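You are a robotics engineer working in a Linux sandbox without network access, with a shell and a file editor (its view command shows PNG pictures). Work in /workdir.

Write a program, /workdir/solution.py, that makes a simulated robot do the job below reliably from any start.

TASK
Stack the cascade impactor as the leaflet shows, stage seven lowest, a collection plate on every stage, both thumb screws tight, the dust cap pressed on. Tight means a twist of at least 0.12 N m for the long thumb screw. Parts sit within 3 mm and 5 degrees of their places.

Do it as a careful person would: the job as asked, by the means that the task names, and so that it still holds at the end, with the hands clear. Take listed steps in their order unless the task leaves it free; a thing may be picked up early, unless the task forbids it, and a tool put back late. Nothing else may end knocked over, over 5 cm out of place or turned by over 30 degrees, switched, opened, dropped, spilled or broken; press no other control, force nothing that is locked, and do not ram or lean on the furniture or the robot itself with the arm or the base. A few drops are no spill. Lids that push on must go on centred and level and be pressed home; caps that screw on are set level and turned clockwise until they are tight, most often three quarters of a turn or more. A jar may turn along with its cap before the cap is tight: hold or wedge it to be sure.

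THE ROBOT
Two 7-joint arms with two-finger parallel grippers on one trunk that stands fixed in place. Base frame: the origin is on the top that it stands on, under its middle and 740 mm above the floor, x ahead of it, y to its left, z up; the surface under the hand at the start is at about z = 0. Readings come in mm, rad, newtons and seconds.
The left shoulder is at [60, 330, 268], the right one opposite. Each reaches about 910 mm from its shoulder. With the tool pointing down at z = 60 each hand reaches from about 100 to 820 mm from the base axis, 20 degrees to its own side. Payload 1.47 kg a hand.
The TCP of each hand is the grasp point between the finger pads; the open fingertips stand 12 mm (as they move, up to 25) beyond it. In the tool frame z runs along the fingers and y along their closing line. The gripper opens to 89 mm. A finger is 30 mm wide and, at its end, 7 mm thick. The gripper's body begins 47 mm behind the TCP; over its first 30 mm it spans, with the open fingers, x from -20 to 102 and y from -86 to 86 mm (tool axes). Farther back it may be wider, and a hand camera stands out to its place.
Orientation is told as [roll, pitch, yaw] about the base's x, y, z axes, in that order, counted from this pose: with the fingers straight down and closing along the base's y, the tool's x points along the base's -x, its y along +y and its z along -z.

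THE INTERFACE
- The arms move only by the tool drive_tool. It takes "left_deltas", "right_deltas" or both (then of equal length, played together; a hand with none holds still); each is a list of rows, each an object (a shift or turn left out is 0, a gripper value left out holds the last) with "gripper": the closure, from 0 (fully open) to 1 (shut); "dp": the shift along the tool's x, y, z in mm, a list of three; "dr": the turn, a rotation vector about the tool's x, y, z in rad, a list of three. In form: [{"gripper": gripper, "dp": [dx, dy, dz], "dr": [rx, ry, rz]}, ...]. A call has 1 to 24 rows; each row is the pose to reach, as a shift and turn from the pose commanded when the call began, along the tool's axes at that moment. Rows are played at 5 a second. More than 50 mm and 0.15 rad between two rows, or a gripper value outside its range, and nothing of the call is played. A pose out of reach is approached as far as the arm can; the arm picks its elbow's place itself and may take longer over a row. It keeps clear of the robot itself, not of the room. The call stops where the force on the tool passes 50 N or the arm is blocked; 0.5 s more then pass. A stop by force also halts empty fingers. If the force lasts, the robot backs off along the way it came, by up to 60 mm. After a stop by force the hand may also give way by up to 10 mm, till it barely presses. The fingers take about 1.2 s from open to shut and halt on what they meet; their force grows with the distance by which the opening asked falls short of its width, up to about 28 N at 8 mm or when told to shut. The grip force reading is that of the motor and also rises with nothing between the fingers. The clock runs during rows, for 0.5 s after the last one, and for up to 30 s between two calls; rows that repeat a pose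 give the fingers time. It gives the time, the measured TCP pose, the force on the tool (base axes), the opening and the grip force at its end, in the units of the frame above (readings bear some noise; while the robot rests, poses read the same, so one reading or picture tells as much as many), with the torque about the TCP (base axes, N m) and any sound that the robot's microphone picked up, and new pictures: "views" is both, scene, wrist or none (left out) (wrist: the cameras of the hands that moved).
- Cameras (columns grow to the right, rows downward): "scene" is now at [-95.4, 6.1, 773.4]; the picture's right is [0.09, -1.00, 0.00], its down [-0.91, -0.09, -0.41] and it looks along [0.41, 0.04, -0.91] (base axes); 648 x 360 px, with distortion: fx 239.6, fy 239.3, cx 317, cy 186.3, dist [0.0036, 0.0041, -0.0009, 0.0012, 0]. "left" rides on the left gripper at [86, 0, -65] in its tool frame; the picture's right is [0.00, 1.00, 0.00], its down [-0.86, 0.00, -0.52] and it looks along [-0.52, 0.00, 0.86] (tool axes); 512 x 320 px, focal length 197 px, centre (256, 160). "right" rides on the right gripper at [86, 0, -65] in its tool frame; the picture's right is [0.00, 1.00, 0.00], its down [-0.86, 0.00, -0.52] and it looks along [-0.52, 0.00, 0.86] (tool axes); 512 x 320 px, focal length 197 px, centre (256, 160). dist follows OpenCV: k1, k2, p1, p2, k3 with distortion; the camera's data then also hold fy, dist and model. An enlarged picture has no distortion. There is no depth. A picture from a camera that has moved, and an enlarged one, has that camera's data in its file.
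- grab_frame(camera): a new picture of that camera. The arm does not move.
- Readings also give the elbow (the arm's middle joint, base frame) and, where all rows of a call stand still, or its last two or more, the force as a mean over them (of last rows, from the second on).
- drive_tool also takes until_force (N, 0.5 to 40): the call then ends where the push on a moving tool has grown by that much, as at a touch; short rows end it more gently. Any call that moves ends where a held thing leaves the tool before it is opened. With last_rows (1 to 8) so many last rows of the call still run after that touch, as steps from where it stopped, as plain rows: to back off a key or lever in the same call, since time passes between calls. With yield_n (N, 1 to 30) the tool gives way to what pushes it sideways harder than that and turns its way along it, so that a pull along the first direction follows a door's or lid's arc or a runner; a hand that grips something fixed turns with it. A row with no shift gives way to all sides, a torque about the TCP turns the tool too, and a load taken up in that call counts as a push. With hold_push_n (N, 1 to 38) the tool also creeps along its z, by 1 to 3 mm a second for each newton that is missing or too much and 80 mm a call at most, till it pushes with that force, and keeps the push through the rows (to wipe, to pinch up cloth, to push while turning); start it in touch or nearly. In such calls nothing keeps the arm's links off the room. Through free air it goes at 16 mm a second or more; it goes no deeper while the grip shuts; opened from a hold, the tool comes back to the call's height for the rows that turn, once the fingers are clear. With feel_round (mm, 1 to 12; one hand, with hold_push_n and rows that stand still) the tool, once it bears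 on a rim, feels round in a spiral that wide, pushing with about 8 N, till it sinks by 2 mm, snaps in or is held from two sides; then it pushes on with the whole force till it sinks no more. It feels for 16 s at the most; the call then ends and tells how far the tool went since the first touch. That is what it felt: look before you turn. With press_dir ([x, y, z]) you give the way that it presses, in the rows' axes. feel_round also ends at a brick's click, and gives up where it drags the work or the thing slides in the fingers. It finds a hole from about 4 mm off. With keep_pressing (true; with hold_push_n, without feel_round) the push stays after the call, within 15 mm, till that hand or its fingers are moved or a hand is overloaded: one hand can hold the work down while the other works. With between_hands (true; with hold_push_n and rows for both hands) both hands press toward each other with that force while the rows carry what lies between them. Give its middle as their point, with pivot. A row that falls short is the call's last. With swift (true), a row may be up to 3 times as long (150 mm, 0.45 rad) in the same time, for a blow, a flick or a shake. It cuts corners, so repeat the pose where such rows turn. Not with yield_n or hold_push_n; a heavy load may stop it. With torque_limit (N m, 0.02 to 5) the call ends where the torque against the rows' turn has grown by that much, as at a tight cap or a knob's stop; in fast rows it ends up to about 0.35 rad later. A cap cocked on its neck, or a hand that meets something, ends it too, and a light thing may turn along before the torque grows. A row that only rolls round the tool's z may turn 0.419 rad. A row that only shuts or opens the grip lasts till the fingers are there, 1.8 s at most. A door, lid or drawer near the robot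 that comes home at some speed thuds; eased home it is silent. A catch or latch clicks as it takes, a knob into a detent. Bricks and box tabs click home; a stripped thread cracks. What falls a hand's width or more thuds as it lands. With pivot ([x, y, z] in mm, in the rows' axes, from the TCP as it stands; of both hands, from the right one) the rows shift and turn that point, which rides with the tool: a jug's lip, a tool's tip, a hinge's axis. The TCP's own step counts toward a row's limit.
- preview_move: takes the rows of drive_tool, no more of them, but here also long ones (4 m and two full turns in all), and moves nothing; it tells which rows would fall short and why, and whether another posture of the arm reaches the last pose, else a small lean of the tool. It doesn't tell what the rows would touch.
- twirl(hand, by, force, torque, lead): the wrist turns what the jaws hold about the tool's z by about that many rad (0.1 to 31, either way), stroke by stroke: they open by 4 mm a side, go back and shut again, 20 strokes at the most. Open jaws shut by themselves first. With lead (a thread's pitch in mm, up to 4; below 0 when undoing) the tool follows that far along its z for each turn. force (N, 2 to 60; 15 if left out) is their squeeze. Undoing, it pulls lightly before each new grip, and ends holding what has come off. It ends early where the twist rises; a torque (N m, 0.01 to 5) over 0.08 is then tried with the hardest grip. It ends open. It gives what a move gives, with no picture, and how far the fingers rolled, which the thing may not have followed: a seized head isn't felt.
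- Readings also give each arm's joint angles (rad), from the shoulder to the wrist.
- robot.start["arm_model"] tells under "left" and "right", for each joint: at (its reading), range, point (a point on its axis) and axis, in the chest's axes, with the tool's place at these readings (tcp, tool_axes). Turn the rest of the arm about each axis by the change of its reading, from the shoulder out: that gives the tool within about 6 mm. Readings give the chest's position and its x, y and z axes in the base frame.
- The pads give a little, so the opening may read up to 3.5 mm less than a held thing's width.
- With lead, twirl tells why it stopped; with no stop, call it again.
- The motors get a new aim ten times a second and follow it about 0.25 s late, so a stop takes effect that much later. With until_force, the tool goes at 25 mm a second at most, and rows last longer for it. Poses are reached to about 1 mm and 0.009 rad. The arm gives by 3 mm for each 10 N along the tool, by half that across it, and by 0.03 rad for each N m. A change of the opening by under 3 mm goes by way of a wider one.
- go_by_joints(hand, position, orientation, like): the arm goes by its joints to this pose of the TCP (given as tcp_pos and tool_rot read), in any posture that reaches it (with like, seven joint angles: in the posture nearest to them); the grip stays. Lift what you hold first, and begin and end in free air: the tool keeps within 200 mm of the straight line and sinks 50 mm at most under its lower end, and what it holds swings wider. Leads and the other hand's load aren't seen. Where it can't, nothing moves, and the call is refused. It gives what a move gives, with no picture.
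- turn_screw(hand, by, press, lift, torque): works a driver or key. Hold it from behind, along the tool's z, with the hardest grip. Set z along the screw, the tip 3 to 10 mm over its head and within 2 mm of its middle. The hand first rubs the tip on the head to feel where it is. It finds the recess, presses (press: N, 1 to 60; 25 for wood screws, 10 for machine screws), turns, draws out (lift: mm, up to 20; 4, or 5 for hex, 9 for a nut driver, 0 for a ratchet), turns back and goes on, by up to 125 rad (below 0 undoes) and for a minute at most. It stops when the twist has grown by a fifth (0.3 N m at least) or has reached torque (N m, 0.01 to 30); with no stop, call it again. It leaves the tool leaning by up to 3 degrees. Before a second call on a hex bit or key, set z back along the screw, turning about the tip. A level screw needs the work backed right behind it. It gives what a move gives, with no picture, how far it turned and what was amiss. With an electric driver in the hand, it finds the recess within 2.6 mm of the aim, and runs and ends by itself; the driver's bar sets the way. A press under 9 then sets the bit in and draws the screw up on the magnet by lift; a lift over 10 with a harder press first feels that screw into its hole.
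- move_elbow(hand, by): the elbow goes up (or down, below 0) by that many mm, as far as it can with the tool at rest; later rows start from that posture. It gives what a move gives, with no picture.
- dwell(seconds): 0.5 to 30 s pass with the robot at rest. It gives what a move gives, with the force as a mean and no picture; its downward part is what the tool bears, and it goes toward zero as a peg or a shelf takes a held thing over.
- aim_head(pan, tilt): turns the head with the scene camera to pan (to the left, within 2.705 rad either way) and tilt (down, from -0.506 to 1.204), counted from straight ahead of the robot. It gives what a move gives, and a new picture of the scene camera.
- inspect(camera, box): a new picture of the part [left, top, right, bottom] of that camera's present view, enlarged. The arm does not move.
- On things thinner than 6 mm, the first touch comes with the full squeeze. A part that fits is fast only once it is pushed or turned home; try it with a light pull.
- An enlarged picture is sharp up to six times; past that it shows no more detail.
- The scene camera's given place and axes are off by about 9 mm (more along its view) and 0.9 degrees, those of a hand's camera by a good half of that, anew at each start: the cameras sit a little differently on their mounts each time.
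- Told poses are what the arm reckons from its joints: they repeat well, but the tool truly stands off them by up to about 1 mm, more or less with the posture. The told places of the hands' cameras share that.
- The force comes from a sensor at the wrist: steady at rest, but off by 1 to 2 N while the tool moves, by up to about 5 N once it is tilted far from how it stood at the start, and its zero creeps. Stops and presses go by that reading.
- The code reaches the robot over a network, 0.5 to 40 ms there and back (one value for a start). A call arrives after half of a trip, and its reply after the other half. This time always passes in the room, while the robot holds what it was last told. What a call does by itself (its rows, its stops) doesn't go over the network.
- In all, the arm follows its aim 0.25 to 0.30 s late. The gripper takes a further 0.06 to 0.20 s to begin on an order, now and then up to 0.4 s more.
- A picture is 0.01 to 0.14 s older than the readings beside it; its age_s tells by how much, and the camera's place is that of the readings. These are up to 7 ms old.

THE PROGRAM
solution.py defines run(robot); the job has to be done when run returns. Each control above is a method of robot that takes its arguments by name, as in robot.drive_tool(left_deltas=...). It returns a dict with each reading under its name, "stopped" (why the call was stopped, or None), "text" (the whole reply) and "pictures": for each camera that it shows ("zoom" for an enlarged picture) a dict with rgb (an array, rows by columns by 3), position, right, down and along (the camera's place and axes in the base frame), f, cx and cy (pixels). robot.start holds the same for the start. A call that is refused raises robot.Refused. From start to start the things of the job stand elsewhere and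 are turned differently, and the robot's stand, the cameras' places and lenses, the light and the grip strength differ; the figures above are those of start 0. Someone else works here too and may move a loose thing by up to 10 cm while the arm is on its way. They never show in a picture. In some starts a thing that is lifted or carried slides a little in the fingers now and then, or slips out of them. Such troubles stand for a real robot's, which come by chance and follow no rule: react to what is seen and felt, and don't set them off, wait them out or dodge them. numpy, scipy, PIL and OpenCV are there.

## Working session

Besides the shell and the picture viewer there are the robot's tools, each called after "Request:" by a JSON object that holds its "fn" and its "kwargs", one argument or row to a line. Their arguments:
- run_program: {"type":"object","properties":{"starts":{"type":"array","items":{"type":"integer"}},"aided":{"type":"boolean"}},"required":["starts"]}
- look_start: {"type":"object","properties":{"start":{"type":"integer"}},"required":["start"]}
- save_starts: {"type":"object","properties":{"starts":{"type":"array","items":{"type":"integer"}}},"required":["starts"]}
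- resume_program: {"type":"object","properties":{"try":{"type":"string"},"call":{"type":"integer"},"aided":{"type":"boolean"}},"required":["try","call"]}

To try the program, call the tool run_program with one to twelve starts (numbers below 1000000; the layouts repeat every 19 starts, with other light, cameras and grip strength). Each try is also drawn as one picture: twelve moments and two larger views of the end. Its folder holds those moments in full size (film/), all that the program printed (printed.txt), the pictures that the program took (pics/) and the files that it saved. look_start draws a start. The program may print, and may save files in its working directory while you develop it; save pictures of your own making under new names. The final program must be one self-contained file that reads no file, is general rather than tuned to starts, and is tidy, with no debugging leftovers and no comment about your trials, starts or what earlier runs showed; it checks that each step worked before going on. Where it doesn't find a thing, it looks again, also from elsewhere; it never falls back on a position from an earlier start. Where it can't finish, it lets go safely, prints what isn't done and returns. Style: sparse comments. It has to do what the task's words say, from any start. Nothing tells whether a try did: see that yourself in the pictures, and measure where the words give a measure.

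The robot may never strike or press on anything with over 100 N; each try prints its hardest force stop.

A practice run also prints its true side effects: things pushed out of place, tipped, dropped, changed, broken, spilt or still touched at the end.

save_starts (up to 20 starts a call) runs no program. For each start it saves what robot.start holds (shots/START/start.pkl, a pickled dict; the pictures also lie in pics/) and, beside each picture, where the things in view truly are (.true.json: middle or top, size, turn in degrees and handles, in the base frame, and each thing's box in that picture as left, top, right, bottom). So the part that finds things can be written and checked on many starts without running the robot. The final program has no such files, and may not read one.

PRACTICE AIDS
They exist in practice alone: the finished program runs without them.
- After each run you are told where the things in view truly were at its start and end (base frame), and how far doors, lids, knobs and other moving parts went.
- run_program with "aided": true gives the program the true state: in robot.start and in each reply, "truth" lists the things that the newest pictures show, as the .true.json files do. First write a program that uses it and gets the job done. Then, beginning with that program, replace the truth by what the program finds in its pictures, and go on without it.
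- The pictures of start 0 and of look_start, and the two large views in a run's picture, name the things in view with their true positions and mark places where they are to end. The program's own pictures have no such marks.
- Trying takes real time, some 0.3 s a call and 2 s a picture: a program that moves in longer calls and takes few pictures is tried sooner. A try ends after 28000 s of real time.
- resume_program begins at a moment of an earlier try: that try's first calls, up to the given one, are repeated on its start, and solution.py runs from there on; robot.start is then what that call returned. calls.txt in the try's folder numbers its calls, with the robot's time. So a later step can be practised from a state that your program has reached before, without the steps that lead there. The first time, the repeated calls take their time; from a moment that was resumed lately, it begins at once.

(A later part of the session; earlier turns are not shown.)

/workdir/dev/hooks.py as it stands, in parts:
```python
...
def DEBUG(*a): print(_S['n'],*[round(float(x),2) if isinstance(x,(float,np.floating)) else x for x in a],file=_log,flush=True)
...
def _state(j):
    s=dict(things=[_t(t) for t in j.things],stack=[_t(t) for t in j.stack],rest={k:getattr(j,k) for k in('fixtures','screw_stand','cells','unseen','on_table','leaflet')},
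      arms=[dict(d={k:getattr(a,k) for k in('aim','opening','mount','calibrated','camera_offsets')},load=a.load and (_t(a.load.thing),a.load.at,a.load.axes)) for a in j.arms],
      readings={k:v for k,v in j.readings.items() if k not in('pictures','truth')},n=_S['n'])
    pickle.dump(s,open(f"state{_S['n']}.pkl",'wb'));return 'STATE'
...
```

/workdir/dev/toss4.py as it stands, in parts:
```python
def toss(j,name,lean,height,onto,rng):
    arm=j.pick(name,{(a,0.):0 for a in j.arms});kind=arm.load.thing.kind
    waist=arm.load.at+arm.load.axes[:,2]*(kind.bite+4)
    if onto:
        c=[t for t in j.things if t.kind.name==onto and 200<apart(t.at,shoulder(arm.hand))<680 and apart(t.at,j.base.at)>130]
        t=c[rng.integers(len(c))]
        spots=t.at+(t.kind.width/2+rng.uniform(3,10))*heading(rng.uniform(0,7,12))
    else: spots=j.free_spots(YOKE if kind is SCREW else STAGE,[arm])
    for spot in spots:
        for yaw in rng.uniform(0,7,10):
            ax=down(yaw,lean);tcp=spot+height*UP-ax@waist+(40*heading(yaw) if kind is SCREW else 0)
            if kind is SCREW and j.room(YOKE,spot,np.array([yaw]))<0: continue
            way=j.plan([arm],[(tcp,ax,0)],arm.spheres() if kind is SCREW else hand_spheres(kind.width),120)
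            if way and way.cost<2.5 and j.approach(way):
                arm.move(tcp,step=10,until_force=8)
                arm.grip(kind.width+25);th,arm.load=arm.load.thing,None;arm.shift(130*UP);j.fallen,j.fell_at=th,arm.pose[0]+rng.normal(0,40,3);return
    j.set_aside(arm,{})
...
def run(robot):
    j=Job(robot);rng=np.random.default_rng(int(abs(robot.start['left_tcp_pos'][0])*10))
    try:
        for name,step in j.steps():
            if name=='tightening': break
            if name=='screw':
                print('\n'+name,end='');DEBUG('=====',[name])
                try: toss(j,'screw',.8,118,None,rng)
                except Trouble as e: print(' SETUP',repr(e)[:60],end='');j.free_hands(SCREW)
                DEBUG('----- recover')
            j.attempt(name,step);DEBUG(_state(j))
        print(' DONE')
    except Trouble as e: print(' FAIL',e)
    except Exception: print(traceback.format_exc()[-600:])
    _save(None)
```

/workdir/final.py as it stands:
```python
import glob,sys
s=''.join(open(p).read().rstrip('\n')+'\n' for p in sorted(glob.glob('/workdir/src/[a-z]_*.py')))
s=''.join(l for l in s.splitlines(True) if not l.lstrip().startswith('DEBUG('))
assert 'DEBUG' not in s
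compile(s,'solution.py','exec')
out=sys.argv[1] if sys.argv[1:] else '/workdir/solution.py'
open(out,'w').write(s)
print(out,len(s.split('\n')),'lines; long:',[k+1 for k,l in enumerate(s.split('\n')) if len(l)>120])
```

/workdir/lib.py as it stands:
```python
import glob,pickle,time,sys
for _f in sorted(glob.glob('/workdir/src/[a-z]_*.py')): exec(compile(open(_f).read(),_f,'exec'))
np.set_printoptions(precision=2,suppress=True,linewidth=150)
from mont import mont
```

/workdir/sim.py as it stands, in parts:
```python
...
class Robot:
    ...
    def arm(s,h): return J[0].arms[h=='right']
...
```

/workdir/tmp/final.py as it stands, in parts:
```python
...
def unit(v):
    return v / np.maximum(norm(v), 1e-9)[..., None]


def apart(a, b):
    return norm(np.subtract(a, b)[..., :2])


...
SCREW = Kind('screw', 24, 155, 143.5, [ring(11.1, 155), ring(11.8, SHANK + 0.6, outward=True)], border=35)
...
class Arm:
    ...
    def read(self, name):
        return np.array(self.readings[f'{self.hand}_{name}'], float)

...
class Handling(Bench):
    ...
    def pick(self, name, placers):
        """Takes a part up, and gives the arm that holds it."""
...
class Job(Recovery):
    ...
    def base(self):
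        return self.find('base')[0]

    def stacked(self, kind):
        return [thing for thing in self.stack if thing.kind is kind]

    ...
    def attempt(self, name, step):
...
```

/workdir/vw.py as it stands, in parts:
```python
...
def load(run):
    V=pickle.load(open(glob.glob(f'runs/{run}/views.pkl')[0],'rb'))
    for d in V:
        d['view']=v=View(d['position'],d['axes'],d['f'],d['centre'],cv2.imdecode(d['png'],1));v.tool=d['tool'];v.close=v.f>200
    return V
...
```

```bash
cd /workdir && python3 - <<'E'
s=open('dev/toss4.py').read()
s=s.replace("arm=j.pick(name,{(a,0.):0 for a in j.arms})","arm=j.pick(name,{(a,l):0 for a in j.arms for l in (0.,-.2,.25,-.4)})")
s=s.replace("    if onto:\n","    if onto=='way':\n        a=arm.load.thing.at*[1,1,0];spots=a+np.outer(rng.uniform(50,max(apart(a,j.base.at)-130,60),8),unit(j.base.at-a))+rng.normal(0,25,(8,3))*[1,1,0]\n    elif onto:\n")
s=s.replace("if kind is SCREW and j.room","if kind is SCREW and not onto and j.room")
s=s.replace("            if name=='tightening': break\n","            if name=='tightening': continue\n").replace("if name=='screw':","if name in('screw','cap'):")
s=s.replace("try: toss(j,'screw',.8,118,None,rng)","try: toss(j,'screw',.8,118,None,rng) if not j.stacked(SCREW) else toss(j,name,.1,260 if name=='screw' else 180,'way',rng)")
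s=s.replace("j.attempt(name,step);DEBUG(_state(j))","_S['job']=j;j.attempt(name,step);DEBUG(_state(j))").replace("except Trouble as e: print(' FAIL',e)","except Trouble as e: print(' FAIL',e);_state(j)")
s+='''
_print=print;_seen=[]
def print(*a,**k):
    if k or a not in _seen[-1:]: _print(*a,**k)
    if not k: _seen.append(a)
'''
open('dev/toss4.py','w').write(s)
E
python3 final.py tmp/final.py && python3 lint.py tmp/final.py | grep -v 'unused local'; OMP_NUM_THREADS=1 timeout 500 python3 sim.py 3 8 2>&1 | tail -4 | cut -c1-400; python3 build.py dev/hooks.py dev/toss4.py
```

```text
tmp/final.py 2313 lines; long: []
3 25s 546 129 bla:l1.2 pur:g1.3,relay,r blu:g1.4,relay,r yel:g1.6,r scr:g1.6,r
8 41s 664 156 sur:<ease [175. 354.   0.] [ 37.24 -21.5    0.  ]>,<TOUCH d -3>,<TOUCH d -5>,<TOUCH d -3>,<TOUCH d -5> bla:relay,r pla:R310/113/6,r pur:relay,r blu:relay,r pla:r1.3 gre:r1.2 pla:l(-0.20)1.6 yel:l(-0.20)1.6 pla:l1.3 ora:l1.3 pla:g1.8,relay,l pla:g2.2,relay,l yok:l1.6 scr:roll5.4 tig:roll5.3 tig:roll5.1
2455 lines
```

```bash
cd /workdir; ls; ls src dev tmp | head -100; wc -l src/*.py solution.py; cat dev/toss4.py
```

```text
build.py
chk.py
data.py
dev
ed.py
exp_common.py
final.py
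kin0.py
lg.sh
lib.py
lib0.py
lint.py
map.py
mont.py
pics
plot.py
runs
shots
sim.py
solution.py
src
st.py
start0
synth.py
t1.py
t10.py
t11.py
t12.py
t13.py
t14.py
t15.py
t16.py
t17.py
t18.py
t19.py
t2.py
t20.py
t21.py
t22.py
t23.py
t24.py
t25.py
t26.py
t27.py
t28.py
t29.py
t3.py
t30.py
t31.py
t32.py
t33.py
t34.py
t35.py
t36.py
t37.py
t38.py
t4.py
t40.py
t41.py
t42.py
t43.py
t44.py
t45.py
t46.py
t47.py
t48.py
t49.py
t5.py
t50.py
t51.py
t6.py
t7.py
t8.py
t9.py
td.py
tmp
vw.py
dev:
first.py
full.py
hooks.py
jumps.py
lookup.py
prep.py
probe.py
replay.py
screw1.py
screw2.py
screw3.py
shape.py
survey.py
toss.py
toss2.py
toss3.py
toss4.py

src:
a_geometry.py
b_parts.py
c_vision.py
d_arm.py
e_bench.py
f_handling.py
g_recovery.py
h_job.py

tmp:
a.png
b.png
det.pkl
feat.pkl
final.py
final_v1.py
m.png
m15.npy
m2.png
maps.pkl
maps_new.pkl
maps_old.pkl
plan.txt
s0.png
s1.png
s10.png
s11.png
s12.png
s13.png
s14.png
s15.png
s16.png
s17.png
s18.png
s19.png
s2.png
s20.png
s21.png
s22.png
s23.png
s24.png
s25.png
s26.png
s27.png
s28.png
s29.png
s3.png
s30.png
s31.png
s32.png
s33.png
s34.png
s35.png
s36.png
s37.png
s38.png
s39.png
s4.png
s40.png
s41.png
s42.png
s43.png
s44.png
s45.png
s46.png
s47.png
s48.png
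s49.png
s5.png
s50.png
s51.png
s52.png
s53.png
s54.png
s55.png
s56.png
s57.png
s58.png
s59.png
s6.png
   356 src/a_geometry.py
   131 src/b_parts.py
   393 src/c_vision.py
   194 src/d_arm.py
   292 src/e_bench.py
   375 src/f_handling.py
   139 src/g_recovery.py
   465 src/h_job.py
  2454 solution.py
  4799 total
def toss(j,name,lean,height,onto,rng):
    arm=j.pick(name,{(a,l):0 for a in j.arms for l in (0.,-.2,.25,-.4)});kind=arm.load.thing.kind
    waist=arm.load.at+arm.load.axes[:,2]*(kind.bite+4)
    if onto=='way':
        a=arm.load.thing.at*[1,1,0];spots=a+np.outer(rng.uniform(50,max(apart(a,j.base.at)-130,60),8),unit(j.base.at-a))+rng.normal(0,25,(8,3))*[1,1,0]
    elif onto:
        c=[t for t in j.things if t.kind.name==onto and 200<apart(t.at,shoulder(arm.hand))<680 and apart(t.at,j.base.at)>130]
        t=c[rng.integers(len(c))]
        spots=t.at+(t.kind.width/2+rng.uniform(3,10))*heading(rng.uniform(0,7,12))
    else: spots=j.free_spots(YOKE if kind is SCREW else STAGE,[arm])
    for spot in spots:
        for yaw in rng.uniform(0,7,10):
            ax=down(yaw,lean);tcp=spot+height*UP-ax@waist+(40*heading(yaw) if kind is SCREW else 0)
            if kind is SCREW and not onto and j.room(YOKE,spot,np.array([yaw]))<0: continue
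            way=j.plan([arm],[(tcp,ax,0)],arm.spheres() if kind is SCREW else hand_spheres(kind.width),120)
            if way and way.cost<2.5 and j.approach(way):
                arm.move(tcp,step=10,until_force=8)
                arm.grip(kind.width+25);th,arm.load=arm.load.thing,None;arm.shift(130*UP);j.fallen,j.fell_at=th,arm.pose[0]+rng.normal(0,40,3);return
    j.set_aside(arm,{})
def flip(j,name,steps,rng):
    c=j.named(name);th=c[rng.integers(len(c))];j.things.remove(th);j.fallen,j.fell_at=th,th.at
    for _ in range(steps):
        _,w,u=j.look_round(j.fell_at+th.kind.waist*UP)
        a=j.take_fallen(w,-u);a.load.at-=a.load.axes[:,2]*3*(abs(u[2])<.5);j.set_aside(a,{});j.fell_at=j.things.pop().at
_lr=Recovery.look_round
def lr(j,at):
    _S['truth']=[];r=_lr(j,at);name=j.fallen.name
    c=[t for t in _S['truth'] if all(w in t['name'] for w in name.split()) and 'stand' not in t['name']]
    t=min(c,key=lambda t:apart(t['centre'],at)) if c else None
    m=f" {t and t['tilt']}/{r and int(np.degrees(np.arccos(r[2][2])))}"+(f"(d{apart(t['centre'],at):.0f})" if t and not r else '');print(m,end='');DEBUG('TRUE',m,t)
    return r
Recovery.look_round=lr

STACKED[:]=[n for n in STACKED if n not in('plate','filter')]
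def run(robot):
    j=Job(robot);rng=np.random.default_rng(int(abs(robot.start['left_tcp_pos'][0])*10))
    try:
        for name,step in j.steps():
            if name=='tightening': continue
            if name in('screw','cap'):
                print('\n'+name,end='');DEBUG('=====',[name])
                try: toss(j,'screw',.8,118,None,rng) if not j.stacked(SCREW) else toss(j,name,.1,260 if name=='screw' else 180,'way',rng)
                except Trouble as e: print(' SETUP',repr(e)[:60],end='');j.free_hands(SCREW)
                DEBUG('----- recover')
            _S['job']=j;j.attempt(name,step);DEBUG(_state(j))
        print(' DONE')
    except Trouble as e: print(' FAIL',e);_state(j)
    except Exception: print(traceback.format_exc()[-600:])
    _save(None)

_print=print;_seen=[]
def print(*a,**k):
    if k or a not in _seen[-1:]: _print(*a,**k)
    if not k: _seen.append(a)
```

Request:
{"fn": "run_program", "kwargs": {
  "starts": [209,210,212,214,215,217,220,69,71,73],
  "aided": true
}}

```text
start 209: the program ran to its end; ended at 973 s after 639 calls; force stops 0; side effects: none; picture: runs/036_start209/film.png
truly, at the start (base frame, mm): impactor base middle [274.0, 152.0, 38.0], turned -141.0 degrees; backup filter middle [224.0, -42.0, 5.0], turned 58.0 degrees; black jet stage middle [424.0, 207.0, 11.0], turned 10.0 degrees; collection plate middle [45.0, 236.0, 5.0], turned 32.0 degrees; purple jet stage middle [387.0, 61.0, 11.0], turned -44.0 degrees; collection plate middle [138.0, -143.0, 5.0], turned 95.0 degrees; blue jet stage middle [429.0, 472.0, 11.0], turned 144.0 degrees; collection plate middle [254.0, 285.0, 5.0], turned 144.0 degrees; green jet stage middle [350.0, -39.0, 11.0], turned -2.0 degrees; collection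 plate middle [110.0, 0.0, 5.0], turned -145.0 degrees; yellow jet stage middle [675.0, 303.0, 11.0], turned 86.0 degrees; collection plate middle [95.0, 183.0, 5.0], turned -157.0 degrees; orange jet stage middle [597.0, 479.0, 11.0], turned 103.0 degrees; collection plate middle [63.0, -68.0, 5.0], turned -26.0 degrees; red jet stage middle [598.0, 233.0, 11.0], turned -133.0 degrees; collection plate middle [139.0, 75.0, 5.0], turned -140.0 degrees
truly, at the end (base frame, mm): impactor base middle [274.0, 152.0, 38.0], turned -141.0 degrees; backup filter middle [224.0, -42.0, 5.0], turned 58.0 degrees; black jet stage middle [272.0, 153.0, 45.0], turned 28.0 degrees; collection plate middle [45.0, 236.0, 5.0], turned 32.0 degrees; purple jet stage middle [272.0, 153.0, 63.0], turned -60.0 degrees; collection plate middle [138.0, -143.0, 5.0], turned 95.0 degrees; blue jet stage middle [272.0, 152.0, 81.0], turned 83.0 degrees; collection plate middle [254.0, 285.0, 5.0], turned 144.0 degrees; green jet stage middle [272.0, 152.0, 99.0], turned -47.0 degrees; collection plate middle [110.0, 0.0, 5.0], turned -145.0 degrees; yellow jet stage middle [272.0, 152.0, 117.0], turned 41.0 degrees; collection plate middle [95.0, 183.0, 5.0], turned -157.0 degrees; orange jet stage middle [272.0, 152.0, 135.0], turned 43.0 degrees; collection plate middle [63.0, -68.0, 5.0], turned -26.0 degrees; red jet stage middle [272.0, 152.0, 153.0], turned -179.0 degrees; collection plate middle [139.0, 75.0, 5.0], turned -140.0 degrees

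screw None/85 None/87
screw None/90 None/87
cap None/0 DONE
cpu 114

start 210: the program ran to its end; ended at 1256 s after 818 calls; force stops 0; side effects: none; picture: runs/036_start210/film.png
truly, at the start (base frame, mm): impactor base middle [196.0, 150.0, 38.0], turned 135.0 degrees; backup filter middle [115.0, 62.0, 5.0], turned -46.0 degrees; black jet stage middle [405.0, 231.0, 11.0], turned 36.0 degrees; collection plate middle [256.0, 263.0, 5.0], turned 74.0 degrees; purple jet stage middle [313.0, 204.0, 11.0], turned -54.0 degrees; collection plate middle [296.0, -104.0, 5.0], turned 46.0 degrees; blue jet stage middle [469.0, 446.0, 11.0], turned 46.0 degrees; collection plate middle [-43.0, 73.0, 5.0], turned 128.0 degrees; green jet stage middle [620.0, 424.0, 11.0], turned -138.0 degrees; collection plate middle [70.0, 120.0, 5.0], turned 13.0 degrees; yellow jet stage middle [327.0, 348.0, 11.0], turned 25.0 degrees; collection plate middle [14.0, -224.0, 5.0], turned -68.0 degrees; orange jet stage middle [465.0, 324.0, 11.0], turned -110.0 degrees; collection plate middle [154.0, -37.0, 5.0], turned -71.0 degrees; red jet stage middle [549.0, 379.0, 11.0], turned 69.0 degrees; collection plate middle [538.0, 187.0, 5.0], turned -4.0 degrees
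truly, at the end (base frame, mm): impactor base middle [195.0, 149.0, 38.0], turned 135.0 degrees; backup filter middle [115.0, 62.0, 5.0], turned -46.0 degrees; black jet stage middle [197.0, 151.0, 45.0], turned 78.0 degrees; collection plate middle [256.0, 263.0, 5.0], turned 74.0 degrees; purple jet stage middle [198.0, 150.0, 63.0], turned -171.0 degrees; collection plate middle [296.0, -104.0, 5.0], turned 46.0 degrees; blue jet stage middle [198.0, 150.0, 81.0], turned -44.0 degrees; collection plate middle [-43.0, 73.0, 5.0], turned 128.0 degrees; green jet stage middle [198.0, 150.0, 99.0], turned 152.0 degrees; collection plate middle [49.0, 105.0, 5.0], turned 3.0 degrees; yellow jet stage middle [198.0, 150.0, 117.0], turned -35.0 degrees; collection plate middle [14.0, -224.0, 5.0], turned -68.0 degrees; orange jet stage middle [198.0, 150.0, 135.0], turned -155.0 degrees; collection plate middle [154.0, -37.0, 5.0], turned -71.0 degrees; red jet stage middle [198.0, 150.0, 153.0], turned 9.0 degrees; collection plate middle [538.0, 187.0, 5.0], turned -4.0 degrees
purple stage: the purple stage sits badly in the fingers
 180/180 90/90 0/0
screw None/87
screw None/87 None/86
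cap None/0 DONE
cpu 199

start 212: the program ran to its end; ended at 1033 s after 669 calls; force stops 0; side effects: none; picture: runs/036_start212/film.png
truly, at the start (base frame, mm): impactor base middle [169.0, 130.0, 38.0], turned -122.0 degrees; backup filter middle [376.0, 50.0, 5.0], turned -76.0 degrees; black jet stage middle [305.0, 385.0, 11.0], turned 84.0 degrees; collection plate middle [254.0, -18.0, 5.0], turned 106.0 degrees; collection plate middle [240.0, -167.0, 5.0], turned 171.0 degrees; collection plate middle [353.0, -44.0, 5.0], turned -120.0 degrees; green jet stage middle [365.0, 248.0, 11.0], turned -149.0 degrees; collection plate middle [295.0, 77.0, 5.0], turned 74.0 degrees; yellow jet stage middle [182.0, 298.0, 11.0], turned 130.0 degrees; collection plate middle [117.0, -62.0, 5.0], turned 9.0 degrees; orange jet stage middle [334.0, 514.0, 11.0], turned 100.0 degrees; collection plate middle [230.0, -108.0, 5.0], turned -88.0 degrees; red jet stage middle [279.0, 310.0, 11.0], turned -90.0 degrees; collection plate middle [420.0, -176.0, 5.0], turned 94.0 degrees; inlet cone middle [375.0, 129.0, 31.0], turned -153.0 degrees; clamp yoke middle [392.0, 385.0, 6.0], turned 88.0 degrees
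truly, at the end (base frame, mm): impactor base middle [168.0, 130.0, 38.0], turned -122.0 degrees; backup filter middle [376.0, 50.0, 5.0], turned -76.0 degrees; black jet stage middle [166.0, 132.0, 45.0], turned -36.0 degrees; collection plate middle [254.0, -18.0, 5.0], turned 106.0 degrees; purple jet stage middle [165.0, 132.0, 63.0], turned 49.0 degrees; collection plate middle [240.0, -167.0, 5.0], turned 171.0 degrees; blue jet stage middle [165.0, 132.0, 81.0], turned 164.0 degrees; collection plate middle [353.0, -44.0, 5.0], turned -120.0 degrees; green jet stage middle [165.0, 133.0, 99.0], turned -153.0 degrees; collection plate middle [289.0, 65.0, 5.0], turned 74.0 degrees; yellow jet stage middle [165.0, 132.0, 117.0], turned -110.0 degrees; collection plate middle [117.0, -62.0, 5.0], turned 9.0 degrees; orange jet stage middle [165.0, 132.0, 135.0], turned 41.0 degrees; collection plate middle [230.0, -108.0, 5.0], turned -88.0 degrees; red jet stage middle [165.0, 132.0, 153.0], turned -89.0 degrees; collection plate middle [420.0, -176.0, 5.0], turned 94.0 degrees

screw None/83 None/None None/None
screw None/90
cap None/180 None/87 None/0 DONE
cpu 129

start 214: the program ran to its end; ended at 2076 s after 1292 calls; force stops 0; side effects: none; picture: runs/036_start214/film.png
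truly, at the start (base frame, mm): impactor base middle [202.0, -53.0, 38.0], turned -93.0 degrees; backup filter middle [380.0, -108.0, 5.0], turned -163.0 degrees; black jet stage middle [295.0, 215.0, 11.0], turned 28.0 degrees; collection plate middle [94.0, -209.0, 5.0], turned 149.0 degrees; purple jet stage middle [196.0, 253.0, 11.0], turned -74.0 degrees; blue jet stage middle [171.0, 390.0, 11.0], turned 21.0 degrees; collection plate middle [358.0, -351.0, 5.0], turned -127.0 degrees; green jet stage middle [418.0, 103.0, 11.0], turned 90.0 degrees; collection plate middle [212.0, -252.0, 5.0], turned -108.0 degrees; yellow jet stage middle [91.0, 147.0, 11.0], turned -155.0 degrees; collection plate middle [58.0, -122.0, 5.0], turned -96.0 degrees; orange jet stage middle [384.0, 280.0, 11.0], turned 87.0 degrees; collection plate middle [254.0, -394.0, 5.0], turned 167.0 degrees; red jet stage middle [225.0, 100.0, 11.0], turned -80.0 degrees; collection plate middle [190.0, -331.0, 5.0], turned 3.0 degrees; inlet cone middle [503.0, 130.0, 31.0], turned 43.0 degrees
truly, at the end (base frame, mm): impactor base middle [203.0, -53.0, 38.0], turned -93.0 degrees; backup filter middle [380.0, -108.0, 5.0], turned -163.0 degrees; black jet stage middle [201.0, -53.0, 45.0], turned 10.0 degrees; collection plate middle [94.0, -209.0, 5.0], turned 149.0 degrees; purple jet stage middle [201.0, -54.0, 63.0], turned -30.0 degrees; collection plate middle [202.0, -578.0, 5.0], turned 97.0 degrees; blue jet stage middle [202.0, -54.0, 81.0], turned -53.0 degrees; collection plate middle [358.0, -351.0, 5.0], turned -127.0 degrees; green jet stage middle [203.0, -54.0, 99.0], turned 150.0 degrees; collection plate middle [212.0, -252.0, 5.0], turned -108.0 degrees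; yellow jet stage middle [203.0, -54.0, 117.0], turned -140.0 degrees; collection plate middle [58.0, -122.0, 5.0], turned -96.0 degrees; orange jet stage middle [203.0, -54.0, 135.0], turned 28.0 degrees; collection plate middle [254.0, -394.0, 5.0], turned 167.0 degrees; red jet stage middle [204.0, -54.0, 153.0], turned -49.0 degrees; collection plate middle [190.0, -331.0, 5.0], turned 3.0 degrees

screw None/87
screw None/None None/85screw: no hand gets there
 None/None None/None None/None None/86 None/86 None/87 None/None None/Nonescrew: the screw is nowhere to be seen
 None/83 None/None None/None None/None None/None None/86screw: no hand gets there
 None/None None/None None/None None/86 None/None None/84 None/87 None/86screw: the screw has slipped out
 None/87
cap None/180 None/90 None/0 DONE
cpu 464

start 215: the program ran to its end; ended at 1114 s after 717 calls; force stops 0; side effects: none; picture: runs/036_start215/film.png
truly, at the start (base frame, mm): impactor base middle [338.0, -305.0, 38.0], turned -51.0 degrees; backup filter middle [677.0, -371.0, 5.0], turned -177.0 degrees; black jet stage middle [199.0, -87.0, 11.0], turned -45.0 degrees; collection plate middle [426.0, -72.0, 5.0], turned -39.0 degrees; purple jet stage middle [200.0, -187.0, 11.0], turned 53.0 degrees; collection plate middle [480.0, -391.0, 5.0], turned 148.0 degrees; blue jet stage middle [185.0, 74.0, 11.0], turned -20.0 degrees; collection plate middle [463.0, -470.0, 5.0], turned 116.0 degrees; green jet stage middle [371.0, -124.0, 11.0], turned -153.0 degrees; collection plate middle [250.0, -472.0, 5.0], turned -98.0 degrees; yellow jet stage middle [0.0, -144.0, 11.0], turned 117.0 degrees; collection plate middle [556.0, -353.0, 5.0], turned -66.0 degrees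; orange jet stage middle [106.0, -34.0, 11.0], turned -106.0 degrees; collection plate middle [672.0, -491.0, 5.0], turned 19.0 degrees; red jet stage middle [198.0, -376.0, 11.0], turned -88.0 degrees; collection plate middle [340.0, -514.0, 5.0], turned 172.0 degrees
truly, at the end (base frame, mm): impactor base middle [339.0, -305.0, 38.0], turned -52.0 degrees; backup filter middle [677.0, -371.0, 5.0], turned -177.0 degrees; black jet stage middle [337.0, -307.0, 45.0], turned -151.0 degrees; collection plate middle [426.0, -72.0, 5.0], turned -39.0 degrees; purple jet stage middle [337.0, -307.0, 63.0], turned 48.0 degrees; collection plate middle [480.0, -391.0, 5.0], turned 148.0 degrees; blue jet stage middle [337.0, -307.0, 81.0], turned -107.0 degrees; collection plate middle [463.0, -470.0, 5.0], turned 116.0 degrees; green jet stage middle [338.0, -307.0, 99.0], turned 177.0 degrees; collection plate middle [250.0, -472.0, 5.0], turned -98.0 degrees; yellow jet stage middle [338.0, -307.0, 117.0], turned 72.0 degrees; collection plate middle [556.0, -353.0, 5.0], turned -66.0 degrees; orange jet stage middle [337.0, -307.0, 135.0], turned 179.0 degrees; collection plate middle [672.0, -491.0, 5.0], turned 19.0 degrees; red jet stage middle [337.0, -307.0, 153.0], turned -133.0 degrees; collection plate middle [340.0, -514.0, 5.0], turned 172.0 degrees
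cone: the cone has slipped out
 None/0
screw None/88
screw None/89 None/87 None/87
cap None/90 None/0 DONE
cpu 154

start 217: the program ran to its end; ended at 1501 s after 956 calls; force stops 0; side effects: none; picture: runs/036_start217/film.png
truly, at the start (base frame, mm): impactor base middle [175.0, 354.0, 38.0], turned 89.0 degrees; backup filter middle [178.0, 173.0, 5.0], turned 145.0 degrees; black jet stage middle [362.0, 683.0, 11.0], turned -96.0 degrees; collection plate middle [80.0, -61.0, 5.0], turned -153.0 degrees; collection plate middle [164.0, -23.0, 5.0], turned -27.0 degrees; collection plate middle [299.0, -126.0, 5.0], turned -120.0 degrees; green jet stage middle [360.0, 183.0, 11.0], turned 178.0 degrees; collection plate middle [77.0, -205.0, 5.0], turned 124.0 degrees; yellow jet stage middle [76.0, 543.0, 11.0], turned -60.0 degrees; collection plate middle [286.0, 6.0, 5.0], turned -54.0 degrees; collection plate middle [67.0, 183.0, 5.0], turned -170.0 degrees; red jet stage middle [252.0, 155.0, 11.0], turned 175.0 degrees; collection plate middle [355.0, 55.0, 5.0], turned 25.0 degrees; inlet cone middle [368.0, 543.0, 31.0], turned 23.0 degrees; clamp yoke middle [352.0, 385.0, 6.0], turned 152.0 degrees; long thumb screw middle [156.0, -133.0, 86.0], turned -82.0 degrees
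truly, at the end (base frame, mm): impactor base middle [208.0, 332.0, 38.0], turned 88.0 degrees; backup filter middle [178.0, 173.0, 5.0], turned 145.0 degrees; black jet stage middle [211.0, 332.0, 45.0], turned 85.0 degrees; collection plate middle [80.0, -59.0, 5.0], turned -153.0 degrees; purple jet stage middle [212.0, 332.0, 63.0], turned -56.0 degrees; collection plate middle [164.0, -23.0, 5.0], turned -27.0 degrees; blue jet stage middle [212.0, 332.0, 81.0], turned 52.0 degrees; collection plate middle [299.0, -126.0, 5.0], turned -120.0 degrees; green jet stage middle [213.0, 332.0, 99.0], turned 165.0 degrees; collection plate middle [77.0, -205.0, 5.0], turned 124.0 degrees; yellow jet stage middle [213.0, 332.0, 117.0], turned -149.0 degrees; collection plate middle [286.0, 8.0, 5.0], turned -55.0 degrees; orange jet stage middle [213.0, 331.0, 135.0], turned -107.0 degrees; collection plate middle [67.0, 183.0, 5.0], turned -170.0 degrees; red jet stage middle [213.0, 331.0, 153.0], turned -139.0 degrees; collection plate middle [355.0, 55.0, 5.0], turned 25.0 degrees
blue stage: the blue stage has slipped out
 0/0
screw None/86
screw None/80 None/87 None/87 None/87 None/87 None/88 None/87screw: the screw does not stay upright
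 None/87 None/87
cap None/180 None/89 None/0 DONE
cpu 234

start 220: the program ran to its end; ended at 958 s after 634 calls; force stops 0; side effects: none; picture: runs/036_start220/film.png
truly, at the start (base frame, mm): impactor base middle [322.0, 229.0, 38.0], turned -142.0 degrees; backup filter middle [134.0, 264.0, 5.0], turned 131.0 degrees; black jet stage middle [466.0, 532.0, 11.0], turned 74.0 degrees; collection plate middle [85.0, 149.0, 5.0], turned -168.0 degrees; purple jet stage middle [447.0, 420.0, 11.0], turned 39.0 degrees; collection plate middle [243.0, 297.0, 5.0], turned -28.0 degrees; blue jet stage middle [606.0, 255.0, 11.0], turned 163.0 degrees; collection plate middle [286.0, 56.0, 5.0], turned -122.0 degrees; green jet stage middle [474.0, 314.0, 11.0], turned -24.0 degrees; collection plate middle [356.0, -36.0, 5.0], turned -77.0 degrees; yellow jet stage middle [275.0, 391.0, 11.0], turned -127.0 degrees; collection plate middle [390.0, 36.0, 5.0], turned -94.0 degrees; orange jet stage middle [598.0, 491.0, 11.0], turned 7.0 degrees; collection plate middle [-48.0, 103.0, 5.0], turned -128.0 degrees; red jet stage middle [471.0, 121.0, 11.0], turned 117.0 degrees; collection plate middle [218.0, 100.0, 5.0], turned 22.0 degrees
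truly, at the end (base frame, mm): impactor base middle [322.0, 229.0, 38.0], turned -142.0 degrees; backup filter middle [134.0, 264.0, 5.0], turned 131.0 degrees; black jet stage middle [287.0, 209.0, 41.0], turned -57.0 degrees; collection plate middle [85.0, 149.0, 5.0], turned -168.0 degrees; purple jet stage middle [447.0, 420.0, 11.0], turned 39.0 degrees; collection plate middle [243.0, 297.0, 5.0], turned -28.0 degrees; blue jet stage middle [606.0, 255.0, 11.0], turned 163.0 degrees; collection plate middle [286.0, 56.0, 5.0], turned -122.0 degrees; green jet stage middle [474.0, 314.0, 11.0], turned -24.0 degrees; collection plate middle [356.0, -36.0, 5.0], turned -77.0 degrees; yellow jet stage middle [275.0, 391.0, 11.0], turned -127.0 degrees; collection plate middle [390.0, 36.0, 5.0], turned -94.0 degrees; orange jet stage middle [598.0, 491.0, 11.0], turned 7.0 degrees; collection plate middle [-48.0, 103.0, 5.0], turned -128.0 degrees; red jet stage middle [471.0, 121.0, 11.0], turned 117.0 degrees; collection plate middle [218.0, 100.0, 5.0], turned 22.0 degrees
black stage: the black stage has slipped out
black stage: the black stage is nowhere to be seen
 90/None(d832) 90/None(d655) 90/None(d859) 90/None(d833) 90/None(d656) 90/None(d857) FAIL gave up after six attempts
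cpu 537

start 69: the program ran to its end; ended at 887 s after 598 calls; force stops 0; side effects: none; picture: runs/036_start69/film.png
truly, at the start (base frame, mm): impactor base middle [342.0, 209.0, 38.0], turned -157.0 degrees; backup filter middle [166.0, 211.0, 5.0], turned -57.0 degrees; black jet stage middle [250.0, 479.0, 11.0], turned -139.0 degrees; purple jet stage middle [263.0, 379.0, 11.0], turned -52.0 degrees; collection plate middle [134.0, 21.0, 5.0], turned -44.0 degrees; blue jet stage middle [524.0, 542.0, 11.0], turned 19.0 degrees; collection plate middle [-42.0, 126.0, 5.0], turned -68.0 degrees; green jet stage middle [614.0, 302.0, 11.0], turned -87.0 degrees; collection plate middle [528.0, 128.0, 5.0], turned -122.0 degrees; yellow jet stage middle [437.0, 351.0, 11.0], turned 133.0 degrees; collection plate middle [227.0, 74.0, 5.0], turned 82.0 degrees; orange jet stage middle [712.0, 261.0, 11.0], turned 113.0 degrees; collection plate middle [265.0, 1.0, 5.0], turned 97.0 degrees; red jet stage middle [429.0, 65.0, 11.0], turned 69.0 degrees; collection plate middle [132.0, 112.0, 5.0], turned -142.0 degrees; inlet cone middle [585.0, 421.0, 31.0], turned -172.0 degrees
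truly, at the end (base frame, mm): impactor base middle [342.0, 209.0, 38.0], turned -157.0 degrees; backup filter middle [166.0, 211.0, 5.0], turned -57.0 degrees; black jet stage middle [341.0, 210.0, 45.0], turned 161.0 degrees; collection plate middle [-126.0, -45.0, 5.0], turned -17.0 degrees; purple jet stage middle [341.0, 210.0, 63.0], turned -38.0 degrees; collection plate middle [134.0, 21.0, 5.0], turned -44.0 degrees; blue jet stage middle [340.0, 210.0, 81.0], turned -41.0 degrees; collection plate middle [-42.0, 126.0, 5.0], turned -68.0 degrees; green jet stage middle [341.0, 210.0, 99.0], turned -118.0 degrees; collection plate middle [528.0, 128.0, 5.0], turned -122.0 degrees; yellow jet stage middle [341.0, 210.0, 117.0], turned 103.0 degrees; collection plate middle [227.0, 74.0, 5.0], turned 82.0 degrees; orange jet stage middle [341.0, 210.0, 135.0], turned 38.0 degrees; collection plate middle [265.0, 1.0, 5.0], turned 97.0 degrees; red jet stage middle [341.0, 210.0, 153.0], turned 114.0 degrees; collection plate middle [132.0, 112.0, 5.0], turned -142.0 degrees

screw None/86
screw SETUP Dropped('the screw has slipped out')
cap None/180 None/90 None/0 DONE
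cpu 109

start 71: the program ran to its end; ended at 1714 s after 1163 calls; force stops 0; side effects: ci cap on the floor; picture: runs/036_start71/film.png
truly, at the start (base frame, mm): impactor base middle [284.0, -354.0, 38.0], turned 176.0 degrees; backup filter middle [671.0, -378.0, 5.0], turned -121.0 degrees; black jet stage middle [181.0, -226.0, 11.0], turned 135.0 degrees; collection plate middle [473.0, -505.0, 5.0], turned 123.0 degrees; purple jet stage middle [265.0, -7.0, 11.0], turned -8.0 degrees; collection plate middle [491.0, -395.0, 5.0], turned -102.0 degrees; blue jet stage middle [-96.0, -121.0, 11.0], turned -137.0 degrees; collection plate middle [708.0, -460.0, 5.0], turned -83.0 degrees; green jet stage middle [484.0, -163.0, 11.0], turned 107.0 degrees; collection plate middle [559.0, -451.0, 5.0], turned -12.0 degrees; yellow jet stage middle [85.0, -167.0, 11.0], turned 69.0 degrees; collection plate middle [399.0, -702.0, 5.0], turned 60.0 degrees; orange jet stage middle [121.0, -7.0, 11.0], turned -130.0 degrees; collection plate middle [453.0, -599.0, 5.0], turned -9.0 degrees; red jet stage middle [223.0, -112.0, 11.0], turned 27.0 degrees; collection plate middle [615.0, -280.0, 5.0], turned 23.0 degrees
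truly, at the end (base frame, mm): impactor base middle [284.0, -354.0, 38.0], turned 176.0 degrees; backup filter middle [671.0, -378.0, 5.0], turned -121.0 degrees; black jet stage middle [284.0, -351.0, 45.0], turned 123.0 degrees; collection plate middle [473.0, -505.0, 5.0], turned 123.0 degrees; purple jet stage middle [284.0, -350.0, 63.0], turned -68.0 degrees; collection plate middle [491.0, -395.0, 5.0], turned -102.0 degrees; blue jet stage middle [284.0, -350.0, 81.0], turned 103.0 degrees; collection plate middle [708.0, -460.0, 5.0], turned -83.0 degrees; green jet stage middle [284.0, -351.0, 99.0], turned 77.0 degrees; collection plate middle [559.0, -451.0, 5.0], turned -12.0 degrees; yellow jet stage middle [284.0, -351.0, 117.0], turned 28.0 degrees; collection plate middle [399.0, -702.0, 5.0], turned 60.0 degrees; orange jet stage middle [284.0, -350.0, 135.0], turned -175.0 degrees; collection plate middle [453.0, -599.0, 5.0], turned -9.0 degrees; red jet stage middle [284.0, -351.0, 153.0], turned -32.0 degrees; collection plate middle [615.0, -280.0, 5.0], turned 23.0 degrees
black stage: the black stage has slipped out
 0/0
screw None/86 None/87
screw None/86screw: the screw has slipped out
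 None/87
cap None/180 None/90cap: the cap has slipped out
cap: the cap is nowhere to be seen
 FAIL gave up after six attempts
cpu 556

start 73: the program ran to its end; ended at 1741 s after 1117 calls; force stops 0; side effects: none; picture: runs/036_start73/film.png
truly, at the start (base frame, mm): impactor base middle [235.0, 123.0, 38.0], turned -136.0 degrees; backup filter middle [131.0, 185.0, 5.0], turned -85.0 degrees; black jet stage middle [461.0, 334.0, 11.0], turned -150.0 degrees; collection plate middle [257.0, 297.0, 5.0], turned 36.0 degrees; purple jet stage middle [285.0, 23.0, 11.0], turned 97.0 degrees; collection plate middle [181.0, 255.0, 5.0], turned -47.0 degrees; blue jet stage middle [647.0, 397.0, 11.0], turned -3.0 degrees; collection plate middle [295.0, -102.0, 5.0], turned -90.0 degrees; green jet stage middle [395.0, 9.0, 11.0], turned -46.0 degrees; collection plate middle [458.0, 145.0, 5.0], turned 83.0 degrees; yellow jet stage middle [600.0, 482.0, 11.0], turned -12.0 degrees; collection plate middle [91.0, 41.0, 5.0], turned -168.0 degrees; orange jet stage middle [582.0, 279.0, 11.0], turned -76.0 degrees; collection plate middle [375.0, 167.0, 5.0], turned -146.0 degrees; red jet stage middle [368.0, 295.0, 11.0], turned 164.0 degrees; collection plate middle [174.0, -59.0, 5.0], turned -128.0 degrees
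truly, at the end (base frame, mm): impactor base middle [234.0, 123.0, 38.0], turned -136.0 degrees; backup filter middle [131.0, 185.0, 5.0], turned -85.0 degrees; black jet stage middle [232.0, 125.0, 45.0], turned 105.0 degrees; collection plate middle [257.0, 297.0, 5.0], turned 36.0 degrees; purple jet stage middle [232.0, 125.0, 63.0], turned 68.0 degrees; collection plate middle [181.0, 255.0, 5.0], turned -47.0 degrees; blue jet stage middle [232.0, 125.0, 81.0], turned -33.0 degrees; collection plate middle [295.0, -102.0, 5.0], turned -90.0 degrees; green jet stage middle [232.0, 124.0, 99.0], turned -100.0 degrees; collection plate middle [458.0, 145.0, 5.0], turned 83.0 degrees; yellow jet stage middle [232.0, 124.0, 117.0], turned -72.0 degrees; collection plate middle [91.0, 41.0, 5.0], turned -168.0 degrees; orange jet stage middle [232.0, 124.0, 135.0], turned -121.0 degrees; collection plate middle [375.0, 167.0, 5.0], turned -146.0 degrees; red jet stage middle [231.0, 124.0, 153.0], turned 120.0 degrees; collection plate middle [174.0, -59.0, 5.0], turned -128.0 degrees
yoke: the yoke has slipped out

screw None/86 None/86screw: the screw has slipped out
 None/83
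screw None/Nonescrew: the screw is nowhere to be seen
 None/None None/None None/None None/None None/None FAIL gave up after six attempts
cpu 642
```

```bash
cd /workdir; ls runs/036_start73 runs/036_start73/film; cat mont.py | head -30; cat vw.py
```

```text
runs/036_start73:
calls.txt
debug.txt
film
film.png
pics
printed.txt
solution.py
state1117.pkl
state122.pkl
state162.pkl
state186.pkl
state208.pkl
state229.pkl
state251.pkl
state312.pkl
state427.pkl
state462.pkl
state53.pkl
state76.pkl
state98.pkl
views.pkl

runs/036_start73/film:
00_0s.png
01_48s.png
02_97s.png
03_200s.png
04_314s.png
05_481s.png
06_671s.png
07_818s.png
08_981s.png
09_1294s.png
10_1496s.png
11_1741s.png
import sys,cv2,numpy as np
def mont(out,files,cols=2,scale=1.0,label=True):
    ims=[cv2.imread(f) if isinstance(f,str) else f for f in files]
    ims=[cv2.resize(i,None,fx=scale,fy=scale,interpolation=cv2.INTER_CUBIC if scale>1 else cv2.INTER_AREA) for i in ims]
    h=max(i.shape[0] for i in ims); w=max(i.shape[1] for i in ims)
    rows=(len(ims)+cols-1)//cols
    M=np.zeros((rows*h,cols*w,3),np.uint8)
    for k,i in enumerate(ims):
        if label and isinstance(files[k],str): cv2.putText(i,files[k].split('/')[-1][:-4],(3,14),0,.45,(0,255,255),1)
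        M[k//cols*h:k//cols*h+i.shape[0],k%cols*w:k%cols*w+i.shape[1]]=i
    cv2.imwrite(out,M)
if __name__=='__main__':
    mont(sys.argv[1],sys.argv[4:],int(sys.argv[2]),float(sys.argv[3]))
from lib import *
def load(run):
    V=pickle.load(open(glob.glob(f'runs/{run}/views.pkl')[0],'rb'))
    for d in V:
        d['view']=v=View(d['position'],d['axes'],d['f'],d['centre'],cv2.imdecode(d['png'],1));v.tool=d['tool'];v.close=v.f>200
    return V
def show(V,cols=4,scale=.7,out='tmp/m.png'):
    ims=[]
    for d in V:
        im=d['view'].rgb[...,::-1].astype(np.uint8).copy();cv2.putText(im,f"{d['n']} {d['tag']}",(3,18),0,.6,(0,255,255),1);ims.append(im)
    mont(out,ims,cols,scale)
if __name__=='__main__':
    V=load(sys.argv[1]);a=sys.argv[2:]
    show([d for d in V if d['tag'] in a or str(d['n']) in a or any('-' in x and int(x.split('-')[0])<=d['n']<=int(x.split('-')[1]) for x in a)])
```

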